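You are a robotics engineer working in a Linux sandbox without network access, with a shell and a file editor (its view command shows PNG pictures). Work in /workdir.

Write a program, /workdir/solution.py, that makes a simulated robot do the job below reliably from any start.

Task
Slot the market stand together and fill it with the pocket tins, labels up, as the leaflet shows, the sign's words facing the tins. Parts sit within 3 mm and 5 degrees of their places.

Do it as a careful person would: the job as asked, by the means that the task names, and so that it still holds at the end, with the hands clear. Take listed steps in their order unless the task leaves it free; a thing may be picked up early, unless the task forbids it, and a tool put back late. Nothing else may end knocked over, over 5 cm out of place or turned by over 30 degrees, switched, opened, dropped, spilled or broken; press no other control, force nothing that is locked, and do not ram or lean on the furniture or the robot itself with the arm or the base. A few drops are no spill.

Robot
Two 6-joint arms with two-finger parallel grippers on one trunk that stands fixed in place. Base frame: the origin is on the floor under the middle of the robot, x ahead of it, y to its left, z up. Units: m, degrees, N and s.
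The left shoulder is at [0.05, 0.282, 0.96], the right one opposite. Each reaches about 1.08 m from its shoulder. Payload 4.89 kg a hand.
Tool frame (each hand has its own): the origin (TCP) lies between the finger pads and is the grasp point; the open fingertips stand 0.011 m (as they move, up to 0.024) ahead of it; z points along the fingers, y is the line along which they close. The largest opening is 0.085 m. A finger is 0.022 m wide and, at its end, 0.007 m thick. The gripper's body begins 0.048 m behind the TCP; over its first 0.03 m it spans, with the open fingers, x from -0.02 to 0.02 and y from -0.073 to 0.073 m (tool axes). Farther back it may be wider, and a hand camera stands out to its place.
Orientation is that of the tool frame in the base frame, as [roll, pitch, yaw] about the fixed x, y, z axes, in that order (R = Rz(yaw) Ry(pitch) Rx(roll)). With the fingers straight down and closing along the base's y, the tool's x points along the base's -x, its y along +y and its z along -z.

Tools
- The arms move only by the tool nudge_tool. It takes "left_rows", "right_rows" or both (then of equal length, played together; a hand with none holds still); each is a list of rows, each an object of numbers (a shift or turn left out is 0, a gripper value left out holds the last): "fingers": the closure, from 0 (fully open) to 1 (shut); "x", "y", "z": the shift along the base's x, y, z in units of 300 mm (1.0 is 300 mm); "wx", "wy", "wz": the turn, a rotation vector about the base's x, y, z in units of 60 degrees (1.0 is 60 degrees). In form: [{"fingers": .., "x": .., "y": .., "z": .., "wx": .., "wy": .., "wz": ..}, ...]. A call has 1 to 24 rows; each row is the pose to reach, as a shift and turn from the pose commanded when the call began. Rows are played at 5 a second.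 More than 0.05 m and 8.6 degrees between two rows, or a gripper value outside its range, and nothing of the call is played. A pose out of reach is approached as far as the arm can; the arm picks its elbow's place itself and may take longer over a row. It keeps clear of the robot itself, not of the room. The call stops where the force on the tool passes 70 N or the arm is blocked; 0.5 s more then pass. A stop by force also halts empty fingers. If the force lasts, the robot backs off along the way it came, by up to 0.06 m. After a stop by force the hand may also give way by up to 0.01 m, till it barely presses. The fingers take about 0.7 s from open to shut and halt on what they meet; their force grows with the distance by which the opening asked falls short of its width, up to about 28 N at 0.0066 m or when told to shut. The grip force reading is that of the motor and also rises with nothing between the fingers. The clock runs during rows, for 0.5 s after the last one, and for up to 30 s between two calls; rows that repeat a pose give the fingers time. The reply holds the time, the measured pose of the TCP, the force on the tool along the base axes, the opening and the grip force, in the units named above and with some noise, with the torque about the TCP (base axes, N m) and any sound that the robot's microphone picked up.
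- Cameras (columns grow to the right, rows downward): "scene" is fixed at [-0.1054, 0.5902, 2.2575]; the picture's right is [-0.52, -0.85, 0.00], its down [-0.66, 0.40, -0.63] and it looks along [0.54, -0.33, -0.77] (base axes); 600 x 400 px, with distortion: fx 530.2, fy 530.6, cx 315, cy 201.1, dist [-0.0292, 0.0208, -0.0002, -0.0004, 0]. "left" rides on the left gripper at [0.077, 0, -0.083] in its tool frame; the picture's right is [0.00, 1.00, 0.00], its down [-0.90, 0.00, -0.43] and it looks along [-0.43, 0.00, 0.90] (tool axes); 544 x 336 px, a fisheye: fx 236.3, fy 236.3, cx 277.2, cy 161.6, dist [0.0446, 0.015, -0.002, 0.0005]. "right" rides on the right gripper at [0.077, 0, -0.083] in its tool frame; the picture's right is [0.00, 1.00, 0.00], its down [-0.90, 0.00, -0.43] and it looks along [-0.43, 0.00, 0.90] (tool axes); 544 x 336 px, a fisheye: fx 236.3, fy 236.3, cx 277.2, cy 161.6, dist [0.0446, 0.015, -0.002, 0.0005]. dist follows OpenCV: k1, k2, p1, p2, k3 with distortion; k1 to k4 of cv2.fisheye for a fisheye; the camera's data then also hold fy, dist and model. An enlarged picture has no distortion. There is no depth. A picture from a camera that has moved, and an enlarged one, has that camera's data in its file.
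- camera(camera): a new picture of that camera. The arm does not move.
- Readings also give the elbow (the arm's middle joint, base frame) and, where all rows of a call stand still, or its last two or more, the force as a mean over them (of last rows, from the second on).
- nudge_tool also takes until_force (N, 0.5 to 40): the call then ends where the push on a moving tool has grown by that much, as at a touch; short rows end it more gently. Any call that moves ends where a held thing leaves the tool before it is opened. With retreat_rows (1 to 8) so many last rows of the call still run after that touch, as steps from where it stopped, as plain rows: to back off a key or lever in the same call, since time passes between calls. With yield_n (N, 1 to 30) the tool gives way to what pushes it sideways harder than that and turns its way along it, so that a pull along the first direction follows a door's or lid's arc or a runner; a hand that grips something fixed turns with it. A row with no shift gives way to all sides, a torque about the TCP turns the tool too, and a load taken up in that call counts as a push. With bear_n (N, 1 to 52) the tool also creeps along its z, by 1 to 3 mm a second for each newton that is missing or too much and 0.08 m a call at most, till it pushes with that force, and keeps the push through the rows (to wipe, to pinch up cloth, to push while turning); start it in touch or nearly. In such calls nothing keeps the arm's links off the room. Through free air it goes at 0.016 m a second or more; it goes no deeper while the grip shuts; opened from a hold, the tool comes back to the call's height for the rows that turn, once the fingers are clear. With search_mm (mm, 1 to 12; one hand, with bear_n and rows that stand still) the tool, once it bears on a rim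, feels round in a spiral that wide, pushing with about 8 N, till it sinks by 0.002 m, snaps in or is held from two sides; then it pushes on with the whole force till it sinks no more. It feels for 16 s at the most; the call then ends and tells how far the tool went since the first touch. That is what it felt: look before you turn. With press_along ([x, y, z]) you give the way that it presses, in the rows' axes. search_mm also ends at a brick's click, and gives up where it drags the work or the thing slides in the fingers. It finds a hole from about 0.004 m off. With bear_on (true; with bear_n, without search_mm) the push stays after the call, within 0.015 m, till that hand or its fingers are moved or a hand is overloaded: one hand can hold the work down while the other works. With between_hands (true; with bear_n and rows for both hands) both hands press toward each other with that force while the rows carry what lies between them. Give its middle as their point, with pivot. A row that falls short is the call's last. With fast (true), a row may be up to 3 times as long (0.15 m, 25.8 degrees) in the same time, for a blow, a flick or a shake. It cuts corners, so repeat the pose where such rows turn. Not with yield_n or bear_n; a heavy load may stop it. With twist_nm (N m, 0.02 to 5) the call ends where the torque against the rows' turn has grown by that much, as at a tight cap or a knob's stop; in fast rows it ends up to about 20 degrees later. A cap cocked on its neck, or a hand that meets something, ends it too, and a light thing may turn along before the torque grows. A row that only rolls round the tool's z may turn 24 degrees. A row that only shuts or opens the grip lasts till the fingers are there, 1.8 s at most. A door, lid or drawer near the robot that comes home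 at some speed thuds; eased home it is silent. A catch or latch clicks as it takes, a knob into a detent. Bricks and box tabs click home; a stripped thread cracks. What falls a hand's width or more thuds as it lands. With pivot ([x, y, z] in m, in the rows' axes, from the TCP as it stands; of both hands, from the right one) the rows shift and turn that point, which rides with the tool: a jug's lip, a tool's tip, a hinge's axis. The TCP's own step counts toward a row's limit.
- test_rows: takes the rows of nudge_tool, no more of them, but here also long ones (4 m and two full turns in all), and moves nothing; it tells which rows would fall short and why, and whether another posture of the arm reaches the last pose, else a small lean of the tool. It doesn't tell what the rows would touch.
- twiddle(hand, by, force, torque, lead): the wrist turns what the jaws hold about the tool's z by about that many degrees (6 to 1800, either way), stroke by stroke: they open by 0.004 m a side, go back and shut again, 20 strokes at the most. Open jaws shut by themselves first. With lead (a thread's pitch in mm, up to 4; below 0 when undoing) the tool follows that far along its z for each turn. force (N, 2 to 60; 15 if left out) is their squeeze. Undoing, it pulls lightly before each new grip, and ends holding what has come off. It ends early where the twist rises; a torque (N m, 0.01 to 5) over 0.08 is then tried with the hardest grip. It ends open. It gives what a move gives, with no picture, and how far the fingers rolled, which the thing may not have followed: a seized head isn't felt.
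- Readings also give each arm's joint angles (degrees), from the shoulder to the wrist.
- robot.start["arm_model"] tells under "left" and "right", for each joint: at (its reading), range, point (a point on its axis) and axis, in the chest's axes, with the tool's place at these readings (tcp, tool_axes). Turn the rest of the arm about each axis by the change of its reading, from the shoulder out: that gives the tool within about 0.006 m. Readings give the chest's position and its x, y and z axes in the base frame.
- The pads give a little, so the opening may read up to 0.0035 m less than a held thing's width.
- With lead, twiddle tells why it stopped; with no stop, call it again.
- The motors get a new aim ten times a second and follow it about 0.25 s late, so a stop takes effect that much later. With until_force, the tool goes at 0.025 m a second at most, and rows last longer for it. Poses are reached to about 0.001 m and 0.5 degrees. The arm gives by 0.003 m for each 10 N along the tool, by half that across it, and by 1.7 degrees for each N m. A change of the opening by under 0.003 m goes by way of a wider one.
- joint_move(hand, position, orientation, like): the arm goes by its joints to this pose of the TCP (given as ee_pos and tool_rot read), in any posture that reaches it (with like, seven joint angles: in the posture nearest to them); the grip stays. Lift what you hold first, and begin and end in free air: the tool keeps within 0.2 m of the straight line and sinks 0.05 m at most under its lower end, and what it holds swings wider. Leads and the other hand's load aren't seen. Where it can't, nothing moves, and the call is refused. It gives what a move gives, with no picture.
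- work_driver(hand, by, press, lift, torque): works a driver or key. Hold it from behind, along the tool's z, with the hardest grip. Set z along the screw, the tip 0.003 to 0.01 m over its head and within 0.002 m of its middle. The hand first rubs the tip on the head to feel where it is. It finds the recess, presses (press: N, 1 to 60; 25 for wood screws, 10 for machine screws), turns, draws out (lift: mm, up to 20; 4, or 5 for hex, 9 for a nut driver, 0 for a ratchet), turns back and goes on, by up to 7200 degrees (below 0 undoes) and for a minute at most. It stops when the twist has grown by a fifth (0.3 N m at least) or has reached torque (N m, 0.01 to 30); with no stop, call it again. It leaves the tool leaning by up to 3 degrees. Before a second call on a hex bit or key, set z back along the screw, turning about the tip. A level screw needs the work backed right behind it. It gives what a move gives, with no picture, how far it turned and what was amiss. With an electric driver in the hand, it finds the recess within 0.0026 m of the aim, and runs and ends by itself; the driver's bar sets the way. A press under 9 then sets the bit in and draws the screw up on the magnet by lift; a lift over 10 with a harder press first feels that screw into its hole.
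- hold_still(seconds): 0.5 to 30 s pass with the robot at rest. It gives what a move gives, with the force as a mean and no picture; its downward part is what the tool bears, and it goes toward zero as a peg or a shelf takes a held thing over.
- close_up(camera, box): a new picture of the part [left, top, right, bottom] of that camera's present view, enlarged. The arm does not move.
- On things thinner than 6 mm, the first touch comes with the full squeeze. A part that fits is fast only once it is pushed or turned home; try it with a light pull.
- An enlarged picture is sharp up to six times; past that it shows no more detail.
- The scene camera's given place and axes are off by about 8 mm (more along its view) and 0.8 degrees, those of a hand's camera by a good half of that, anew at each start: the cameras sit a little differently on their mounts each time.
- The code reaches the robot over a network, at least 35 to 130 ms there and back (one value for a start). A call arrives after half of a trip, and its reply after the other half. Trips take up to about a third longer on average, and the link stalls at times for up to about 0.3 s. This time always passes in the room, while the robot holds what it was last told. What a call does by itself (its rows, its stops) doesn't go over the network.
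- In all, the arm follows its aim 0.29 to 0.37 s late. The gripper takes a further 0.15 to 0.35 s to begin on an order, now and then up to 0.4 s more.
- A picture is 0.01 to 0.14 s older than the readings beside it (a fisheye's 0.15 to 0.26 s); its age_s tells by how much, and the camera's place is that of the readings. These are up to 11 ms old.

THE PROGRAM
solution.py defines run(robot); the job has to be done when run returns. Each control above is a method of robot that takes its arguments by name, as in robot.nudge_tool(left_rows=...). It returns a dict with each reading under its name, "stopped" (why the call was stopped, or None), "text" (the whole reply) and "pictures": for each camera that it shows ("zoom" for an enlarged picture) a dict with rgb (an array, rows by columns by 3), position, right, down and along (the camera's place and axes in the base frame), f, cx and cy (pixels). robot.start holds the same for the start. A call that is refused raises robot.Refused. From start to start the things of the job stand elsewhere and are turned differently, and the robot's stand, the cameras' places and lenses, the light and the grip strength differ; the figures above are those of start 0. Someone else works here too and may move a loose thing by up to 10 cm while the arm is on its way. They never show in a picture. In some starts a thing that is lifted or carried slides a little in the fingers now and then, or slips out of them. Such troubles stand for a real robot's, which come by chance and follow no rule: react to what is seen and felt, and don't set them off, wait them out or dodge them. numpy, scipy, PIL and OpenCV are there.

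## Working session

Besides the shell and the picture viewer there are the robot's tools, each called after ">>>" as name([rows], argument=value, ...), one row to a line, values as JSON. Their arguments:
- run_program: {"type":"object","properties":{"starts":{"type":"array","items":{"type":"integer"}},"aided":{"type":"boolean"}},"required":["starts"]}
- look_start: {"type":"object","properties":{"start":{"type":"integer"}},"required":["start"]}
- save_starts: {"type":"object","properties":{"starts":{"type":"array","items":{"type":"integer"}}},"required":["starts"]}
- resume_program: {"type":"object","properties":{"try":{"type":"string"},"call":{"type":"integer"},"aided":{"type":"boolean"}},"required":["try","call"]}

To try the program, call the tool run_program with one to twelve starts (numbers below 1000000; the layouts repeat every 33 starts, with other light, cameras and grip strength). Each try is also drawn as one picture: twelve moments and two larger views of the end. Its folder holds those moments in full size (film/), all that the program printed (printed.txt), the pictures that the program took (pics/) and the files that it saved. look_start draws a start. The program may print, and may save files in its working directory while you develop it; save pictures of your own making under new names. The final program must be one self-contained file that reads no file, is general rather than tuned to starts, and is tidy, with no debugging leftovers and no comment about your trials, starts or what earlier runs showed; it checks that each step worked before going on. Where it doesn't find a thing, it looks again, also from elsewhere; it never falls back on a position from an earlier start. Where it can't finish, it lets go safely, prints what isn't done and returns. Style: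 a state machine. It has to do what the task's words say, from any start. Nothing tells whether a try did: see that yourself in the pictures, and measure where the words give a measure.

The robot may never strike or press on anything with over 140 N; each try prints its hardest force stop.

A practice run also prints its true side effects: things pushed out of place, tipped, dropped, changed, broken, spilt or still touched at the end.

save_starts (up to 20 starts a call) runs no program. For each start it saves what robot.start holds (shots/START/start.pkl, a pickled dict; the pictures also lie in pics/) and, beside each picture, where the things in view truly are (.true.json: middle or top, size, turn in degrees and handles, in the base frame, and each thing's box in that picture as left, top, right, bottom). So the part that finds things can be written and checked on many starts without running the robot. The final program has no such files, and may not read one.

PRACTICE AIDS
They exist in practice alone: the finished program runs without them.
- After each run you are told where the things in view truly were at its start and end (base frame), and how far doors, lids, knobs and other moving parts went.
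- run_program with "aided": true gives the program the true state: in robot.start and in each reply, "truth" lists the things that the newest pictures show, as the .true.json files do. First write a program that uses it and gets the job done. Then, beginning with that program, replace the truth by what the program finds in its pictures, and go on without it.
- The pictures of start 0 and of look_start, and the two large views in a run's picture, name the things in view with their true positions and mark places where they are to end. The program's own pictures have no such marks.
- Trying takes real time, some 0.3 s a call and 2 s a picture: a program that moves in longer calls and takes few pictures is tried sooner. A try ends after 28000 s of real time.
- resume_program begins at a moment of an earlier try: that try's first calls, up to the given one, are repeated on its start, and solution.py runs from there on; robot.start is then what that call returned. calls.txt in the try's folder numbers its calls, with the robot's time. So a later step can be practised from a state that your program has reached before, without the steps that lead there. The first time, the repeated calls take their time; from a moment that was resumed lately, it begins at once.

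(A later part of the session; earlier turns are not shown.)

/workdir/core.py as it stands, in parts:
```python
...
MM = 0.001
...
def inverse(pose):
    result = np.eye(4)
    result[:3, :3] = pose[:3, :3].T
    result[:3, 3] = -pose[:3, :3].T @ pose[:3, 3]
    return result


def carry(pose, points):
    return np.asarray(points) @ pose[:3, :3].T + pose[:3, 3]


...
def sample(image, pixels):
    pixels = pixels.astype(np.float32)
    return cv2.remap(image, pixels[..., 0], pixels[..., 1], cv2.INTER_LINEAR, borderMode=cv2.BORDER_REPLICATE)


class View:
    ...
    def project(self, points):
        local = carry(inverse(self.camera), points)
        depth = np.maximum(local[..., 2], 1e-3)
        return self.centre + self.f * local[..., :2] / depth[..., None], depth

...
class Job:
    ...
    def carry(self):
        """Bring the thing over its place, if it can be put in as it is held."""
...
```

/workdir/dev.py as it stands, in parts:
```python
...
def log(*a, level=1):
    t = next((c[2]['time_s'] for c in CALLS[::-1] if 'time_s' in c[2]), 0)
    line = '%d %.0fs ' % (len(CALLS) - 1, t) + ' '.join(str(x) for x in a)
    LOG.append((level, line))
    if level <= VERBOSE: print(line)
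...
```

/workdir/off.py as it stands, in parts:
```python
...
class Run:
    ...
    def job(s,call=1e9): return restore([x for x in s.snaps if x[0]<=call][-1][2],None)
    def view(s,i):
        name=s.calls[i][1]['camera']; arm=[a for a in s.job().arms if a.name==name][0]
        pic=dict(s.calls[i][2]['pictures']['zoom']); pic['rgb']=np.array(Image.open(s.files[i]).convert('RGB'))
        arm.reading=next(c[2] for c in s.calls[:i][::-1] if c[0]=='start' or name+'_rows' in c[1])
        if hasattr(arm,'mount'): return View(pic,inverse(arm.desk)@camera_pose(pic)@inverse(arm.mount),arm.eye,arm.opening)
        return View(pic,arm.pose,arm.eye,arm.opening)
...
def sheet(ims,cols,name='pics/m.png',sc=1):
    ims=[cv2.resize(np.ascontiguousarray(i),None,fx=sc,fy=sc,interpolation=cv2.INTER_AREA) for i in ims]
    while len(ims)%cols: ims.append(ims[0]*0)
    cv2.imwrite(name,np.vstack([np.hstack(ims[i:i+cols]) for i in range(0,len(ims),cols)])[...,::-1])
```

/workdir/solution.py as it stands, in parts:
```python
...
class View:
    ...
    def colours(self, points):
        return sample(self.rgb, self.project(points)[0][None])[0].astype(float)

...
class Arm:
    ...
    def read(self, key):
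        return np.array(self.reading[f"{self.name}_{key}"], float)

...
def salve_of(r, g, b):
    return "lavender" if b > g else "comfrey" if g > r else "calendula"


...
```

View /workdir/runs/040_start544/film.png

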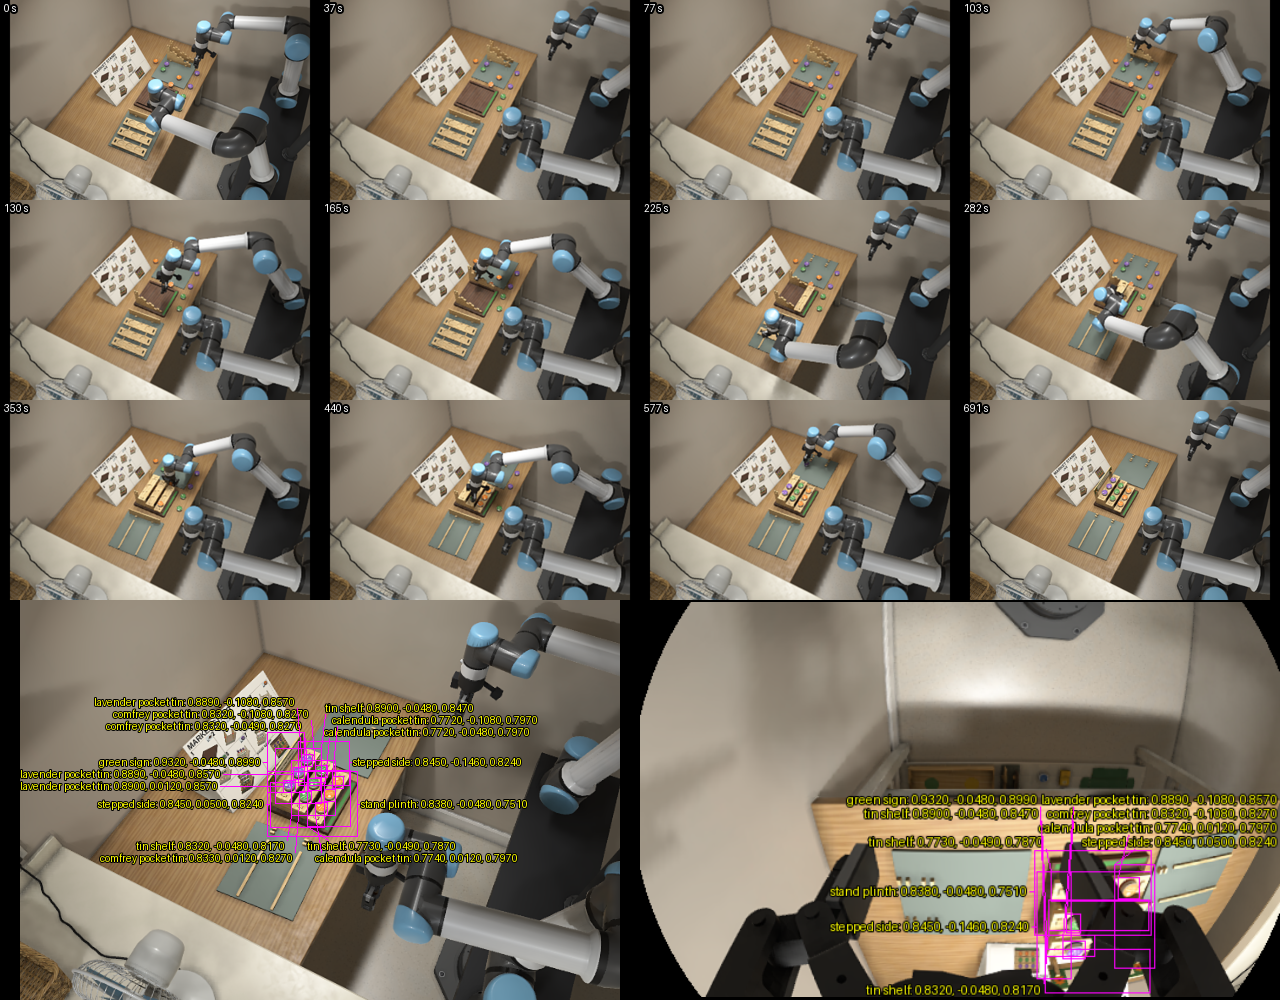

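```bash
cd /workdir && ls runs/040_start544/pics | head -20; grep -n -i 'leaflet' runs/040_start544/printed.txt | head; cat off.py | head -60; sed -n 1,45p runs/040_start544/calls.txt | cut -c1-150
```

```text
000_left.json
000_left.png
000_right.json
000_right.png
000_scene.json
000_scene.png
004_zoom.json
004_zoom.png
007_zoom.json
007_zoom.png
009_zoom.json
009_zoom.png
012_zoom.json
012_zoom.png
014_zoom.json
014_zoom.png
018_zoom.json
018_zoom.png
021_zoom.json
021_zoom.png
from dev import *
import dev,glob,re
from PIL import Image
class Run:
    def __init__(s,name):
        s.dir=sorted(glob.glob('/workdir/runs/%s*'%name))[-1]; d=pickle.load(open(s.dir+'/record.pkl','rb')); s.calls,s.snaps=d['calls'],d['snaps']
        files=sorted(glob.glob(s.dir+'/pics/*_zoom.png')); zs=[i for i,c in enumerate(s.calls) if c[0]=='close_up']
        s.files=dict(zip(zs,files[-len(zs):] if zs else []))
    def job(s,call=1e9): return restore([x for x in s.snaps if x[0]<=call][-1][2],None)
    def view(s,i):
        name=s.calls[i][1]['camera']; arm=[a for a in s.job().arms if a.name==name][0]
        pic=dict(s.calls[i][2]['pictures']['zoom']); pic['rgb']=np.array(Image.open(s.files[i]).convert('RGB'))
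        arm.reading=next(c[2] for c in s.calls[:i][::-1] if c[0]=='start' or name+'_rows' in c[1])
        if hasattr(arm,'mount'): return View(pic,inverse(arm.desk)@camera_pose(pic)@inverse(arm.mount),arm.eye,arm.opening)
        return View(pic,arm.pose,arm.eye,arm.opening)
def overlay(view,items,solids=(),sc=1):
    im=cv2.resize(view.rgb,None,fx=sc,fy=sc,interpolation=cv2.INTER_CUBIC) if sc!=1 else view.rgb.copy()
    for shape,pose in items:
        index,found,_,st,scale=view.match(shape,pose,0.8*MM,solids); px=view.project(carry(pose,shape.points[index]))[0]
        ok=(st>0)&(np.linalg.norm(px-found,axis=1)<np.maximum(1.2,.6*MM*scale))
        for p,o in zip(px,ok): cv2.circle(im,tuple((((p+.5)*sc-.5)*16).astype(int)),18,(0,80,255) if o else (255,0,0),-1,cv2.LINE_AA,4)
    return im[::-1,::-1]
def crop(view,im,point,half,sc=1):
    c=view.project(np.array([point]))[0][0]; c=((view.size-1-c)+.5)*sc
    return cv2.getRectSubPix(np.ascontiguousarray(im),(2*half,2*half),tuple(map(float,c)))
def sheet(ims,cols,name='pics/m.png',sc=1):
    ims=[cv2.resize(np.ascontiguousarray(i),None,fx=sc,fy=sc,interpolation=cv2.INTER_AREA) for i in ims]
    while len(ims)%cols: ims.append(ims[0]*0)
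    cv2.imwrite(name,np.vstack([np.hstack(ims[i:i+cols]) for i in range(0,len(ims),cols)])[...,::-1])
1 12.1 s nudge_tool
2 14.2 s nudge_tool
3 14.2 s close_up
4 21.0 s nudge_tool
5 21.0 s close_up
6 24.7 s nudge_tool
7 24.8 s close_up
8 28.8 s nudge_tool
9 28.8 s close_up
10 32.6 s nudge_tool
11 32.6 s close_up
12 37.1 s nudge_tool
13 40.8 s nudge_tool
14 40.9 s close_up
15 44.8 s nudge_tool
16 44.8 s close_up
17 48.5 s nudge_tool
18 48.6 s close_up
19 52.6 s nudge_tool
20 52.6 s close_up
21 57.2 s nudge_tool
22 60.7 s nudge_tool
23 60.7 s close_up
24 64.3 s nudge_tool
25 64.4 s close_up
26 68.6 s nudge_tool
27 68.6 s close_up
28 72.4 s nudge_tool
29 72.4 s close_up
30 77.1 s nudge_tool
31 80.2 s nudge_tool
32 80.3 s close_up
33 84.8 s nudge_tool
34 87.9 s nudge_tool
35 87.9 s close_up
36 91.5 s nudge_tool
37 91.6 s close_up
38 94.6 s nudge_tool
39 97.1 s nudge_tool
40 98.8 s nudge_tool
41 101.2 s nudge_tool
42 102.7 s nudge_tool
43 107.0 s nudge_tool
44 108.6 s nudge_tool
45 108.6 s close_up
```

```bash
cd /workdir && ls runs/040_start544 runs/040_start543; cat lg.sh; cat hook.py | head -70; ./lg.sh 040_start543 leaflet
```

```text
runs/040_start543:
calls.txt
film
film.png
log.txt
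pics
printed.txt
record.pkl
solution.py

runs/040_start544:
calls.txt
film
film.png
log.txt
pics
printed.txt
record.pkl
solution.py
#!/bin/bash
# lg.sh run [grep pattern] : the level 0/1 log of a run
d=$(ls -d /workdir/runs/$1* | tail -1); grep -h '^[01]|' $d/log.txt | cut -c3- | grep -v ' == ' | grep -E "${2:-.}" | sed -e 's/  */ /g' -e 's/\[ /[/g' -e "s/np.float64//g" -e "s/np.int64//g"


# ======== development hooks
import pickle, time, sys, os, base64, zlib
np.set_printoptions(precision=1, suppress=True, linewidth=220)
LOG = []; VERBOSE = 0; CALLS = []; SNAPS = []
def ps(T): return '%s %s' % ((T[:3, 3] * 1e3).round(1), Rotation.from_matrix(T[:3, :3]).as_euler('xyz', degrees=True).round(1))
def log(*a, level=1):
    t = next((c[2]['time_s'] for c in CALLS[::-1] if 'time_s' in c[2]), 0)
    line = '%d %.0fs ' % (len(CALLS) - 1, t) + ' '.join(str(x) for x in a)
    LOG.append((level, line))
    if level <= VERBOSE: print(line)
def slim(r):
    r = dict(r)
    if 'pictures' in r: r['pictures'] = {k: {a: b for a, b in p.items() if a != 'rgb'} for k, p in r['pictures'].items()}
    return r
class Recorder:
    def __init__(s, robot): s.r = robot; s.start = robot.start; s.Refused = robot.Refused; CALLS.append(('start', {}, slim(robot.start)))
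    def __getattr__(s, name):
        def call(**k):
            r = getattr(s.r, name)(**k); CALLS.append((name, k, slim(r)))
            if r.get('stopped'): log('stopped:', r['stopped'], level=2)
            if 'heard' in r.get('text', ''): log('SOUND', [l for l in r['text'].split('\n') if 'heard' in l], level=1)
            return r
        return call
def snapshot(job):
    r = job.robot; job.robot = None
    for a in job.arms: a.robot = None
    class P(pickle.Pickler):
        def persistent_id(s, o):
            if isinstance(o, Shape): return ('shape', o.name)
            if isinstance(o, State): return ('state', o.name)
            if isinstance(o, type) and o.__name__ in globals() and globals()[o.__name__] is o and o.__module__ == Job.__module__: return ('class', o.__name__)
        def reducer_override(s, o):
            if isinstance(o, View): return (int, ())
            return NotImplemented
    import io; f = io.BytesIO(); P(f, 2).dump(job)
    job.robot = r
    for a in job.arms: a.robot = r
    return f.getvalue()
def restore(data, robot):
    class U(pickle.Unpickler):
        def persistent_load(s, i):
            if i[0] == 'shape': return next(v for v in globals().values() if isinstance(v, Shape) and v.name == i[1])
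            return State[i[1]] if i[0] == 'state' else globals()[i[1]]
    import io; job = U(io.BytesIO(data)).load(); job.robot = robot
    for a in job.arms: a.robot = robot; a.__dict__.setdefault('pad_offset', None)  # DEFAULTS
    for t in job.desk.things + [job.thing] * bool(job.thing): t.__dict__.setdefault('failed', [])
    return job
RESUME = None
def experiment(job): pass
def run(robot):
    robot = Recorder(robot); t0 = time.process_time()
    try:
        job = restore(zlib.decompress(base64.b64decode(RESUME)), robot) if RESUME else Job(robot)
        globals()['JOB'] = job
        while job.state is not State.DONE:
            try: SNAPS.append((len(CALLS) - 1, job.state.name, snapshot(job)))
            except Exception as e: log('no snapshot', repr(e), level=0)
            log('==', job.state.name, level=1)
            job.step()
        SNAPS.append((len(CALLS) - 1, job.state.name, snapshot(job)))
        experiment(job)
    finally:
        log('cpu %.0f s' % (time.process_time() - t0), level=0)
        if getattr(robot.r, 'offline', 0) is not True:
            pickle.dump(dict(calls=CALLS, snaps=SNAPS, resume=RESUME), open('record.pkl', 'wb'))
            open('log.txt', 'w').write('\n'.join('%d|%s' % l for l in LOG) + '\n')
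23 60s leaflet ('[187. -8.3 -19.8] [0.6 28.9 5.6]', '0.99', (155))
```

```bash
cd /workdir && cat > _v.py <<'EOF'
from off import *
ims=[]
for s in (533,534,536,540,542,544):
    r=Run('040_start%d'%s)
    ln=[l for l in open(r.dir+'/log.txt') if ' leaflet ' in l][-1]
    i=int(ln[2:].split()[0]); v=r.view(i); job=r.job()
    pose=inverse(job.desk.leaflet.back)
    y,z=np.meshgrid(np.linspace(211,-211,633),np.linspace(305,0,457))
    P=carry(pose,np.stack([0*y,y,z],-1)*MM)
    ims.append(sample(v.rgb,v.project(P)[0]))
sheet(ims,2)
EOF
python3 _v.py
```

```text
(no output)
```

View /workdir/pics/m.png

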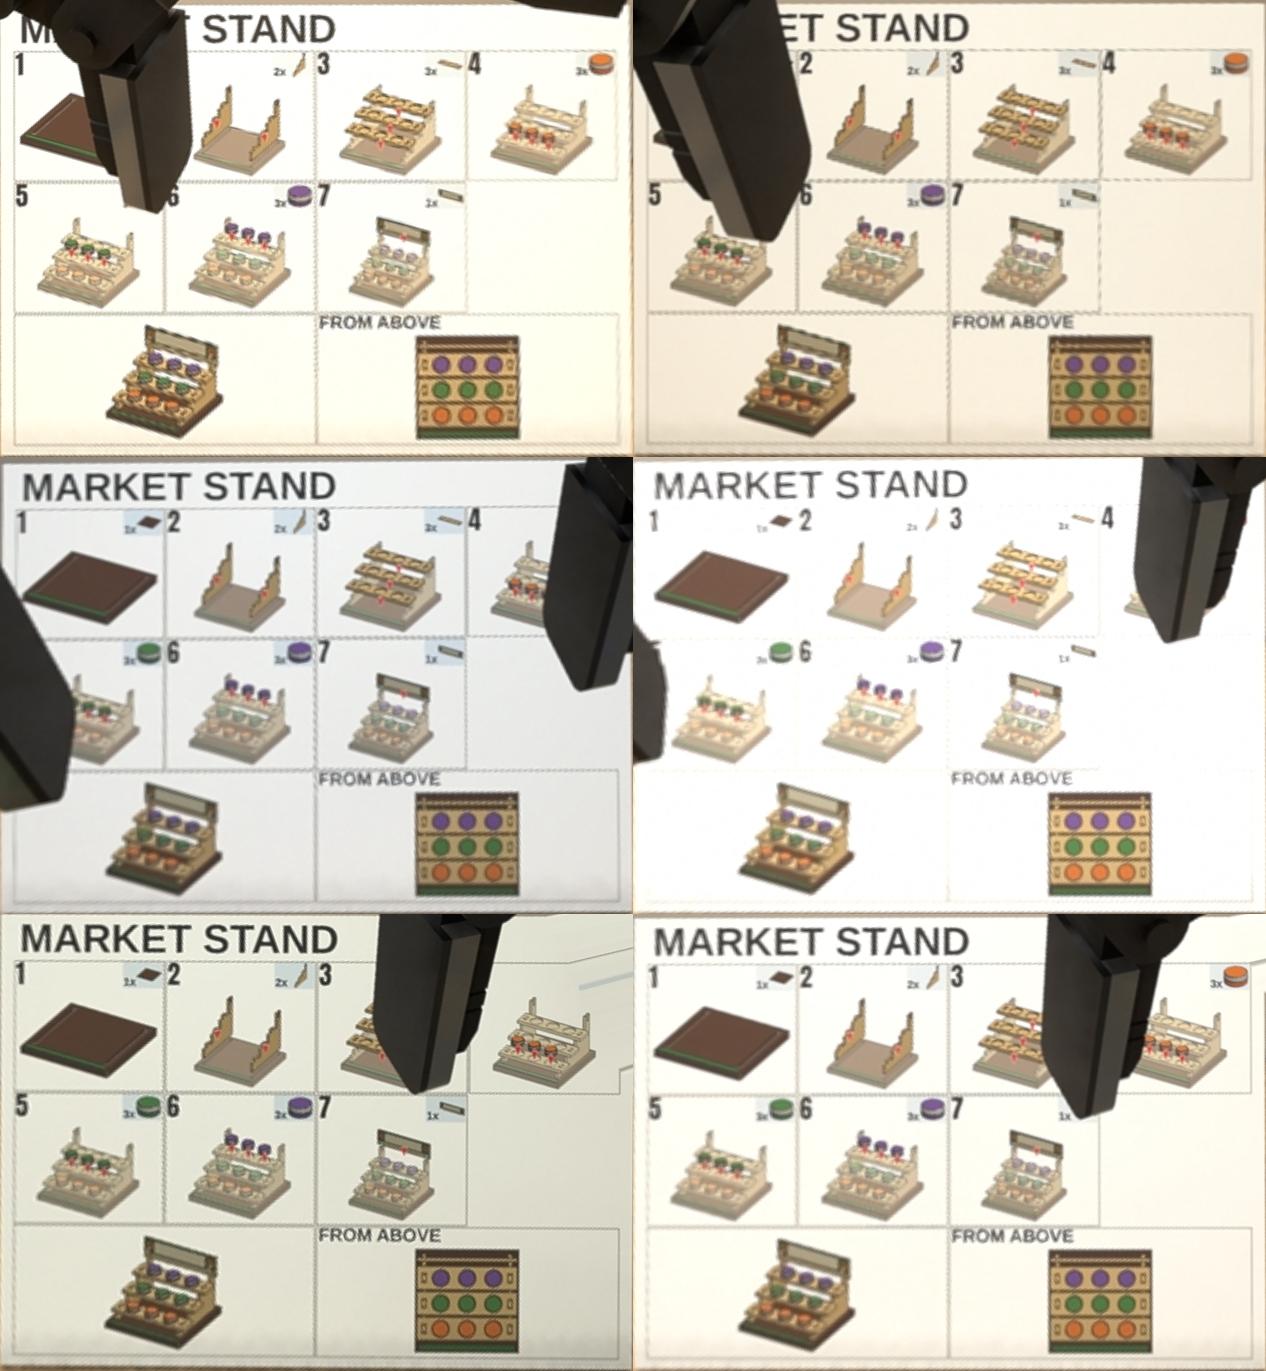

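```bash
cd /workdir && cat > _v.py <<'EOF'
from off import *
import collections
res=collections.defaultdict(list)
for d in sorted(glob.glob('runs/03[89]_*')+glob.glob('runs/040_*')):
    name=os.path.basename(d); s=int(name.split('start')[1])
    r=Run(name)
    ln=[l for l in open(r.dir+'/log.txt') if ' leaflet ' in l][-1]
    i=int(ln[2:].split()[0]); v=r.view(i); job=r.job()
    pose=inverse(job.desk.leaflet.back)
    P=carry(pose,np.array([(0,y,z) for z in (28,44.5,61) for y in (-83,-101,-118)])*MM)
    res[tuple(salve_of(*c)[:3] for c in v.colours(P))].append(s%33)
for k,v in res.items(): print(k,len(set(v)),sorted(set(v)))
EOF
python3 _v.py
cat > _t.py <<'EOF'
import ast,re,collections
src=open('solution.py').read(); tree=ast.parse(src)
words=collections.Counter(re.findall(r'[A-Za-z_]\w*',src))
for n in ast.walk(tree):
    names=[]
    if isinstance(n,(ast.FunctionDef,ast.ClassDef)): names=[n.name]
    elif isinstance(n,ast.Name) and isinstance(n.ctx,ast.Store): names=[n.id]
    elif isinstance(n,ast.Attribute) and isinstance(n.ctx,ast.Store): names=[n.attr]
    elif isinstance(n,ast.alias): names=[(n.asname or n.name)]
    for x in names:
        if words[x]<2 and words[x.upper()]<1: print('once:',x)
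for f in ast.walk(tree):
    if isinstance(f,ast.FunctionDef):
        st={n.id for n in ast.walk(f) if isinstance(n,ast.Name) and isinstance(n.ctx,ast.Store)}|{a.arg for a in f.args.args}
        ld={n.id for n in ast.walk(f) if isinstance(n,ast.Name) and isinstance(n.ctx,ast.Load)}
        for x in st-ld-{'_','self'}: print('unused in',f.name,':',x)
EOF
python3 _t.py; grep -n -i 'open(\|pickle\|truth\|start [0-9]\|trial\|earlier\|todo\|debug' solution.py
```

```text
('cal', 'cal', 'cal', 'com', 'com', 'com', 'lav', 'lav', 'lav') 33 [0, 1, 2, 3, 4, 5, 6, 7, 8, 9, 10, 11, 12, 13, 14, 15, 16, 17, 18, 19, 20, 21, 22, 23, 24, 25, 26, 27, 28, 29, 30, 31, 32]
once: run
unused in scan : score
unused in cradles : pose
```

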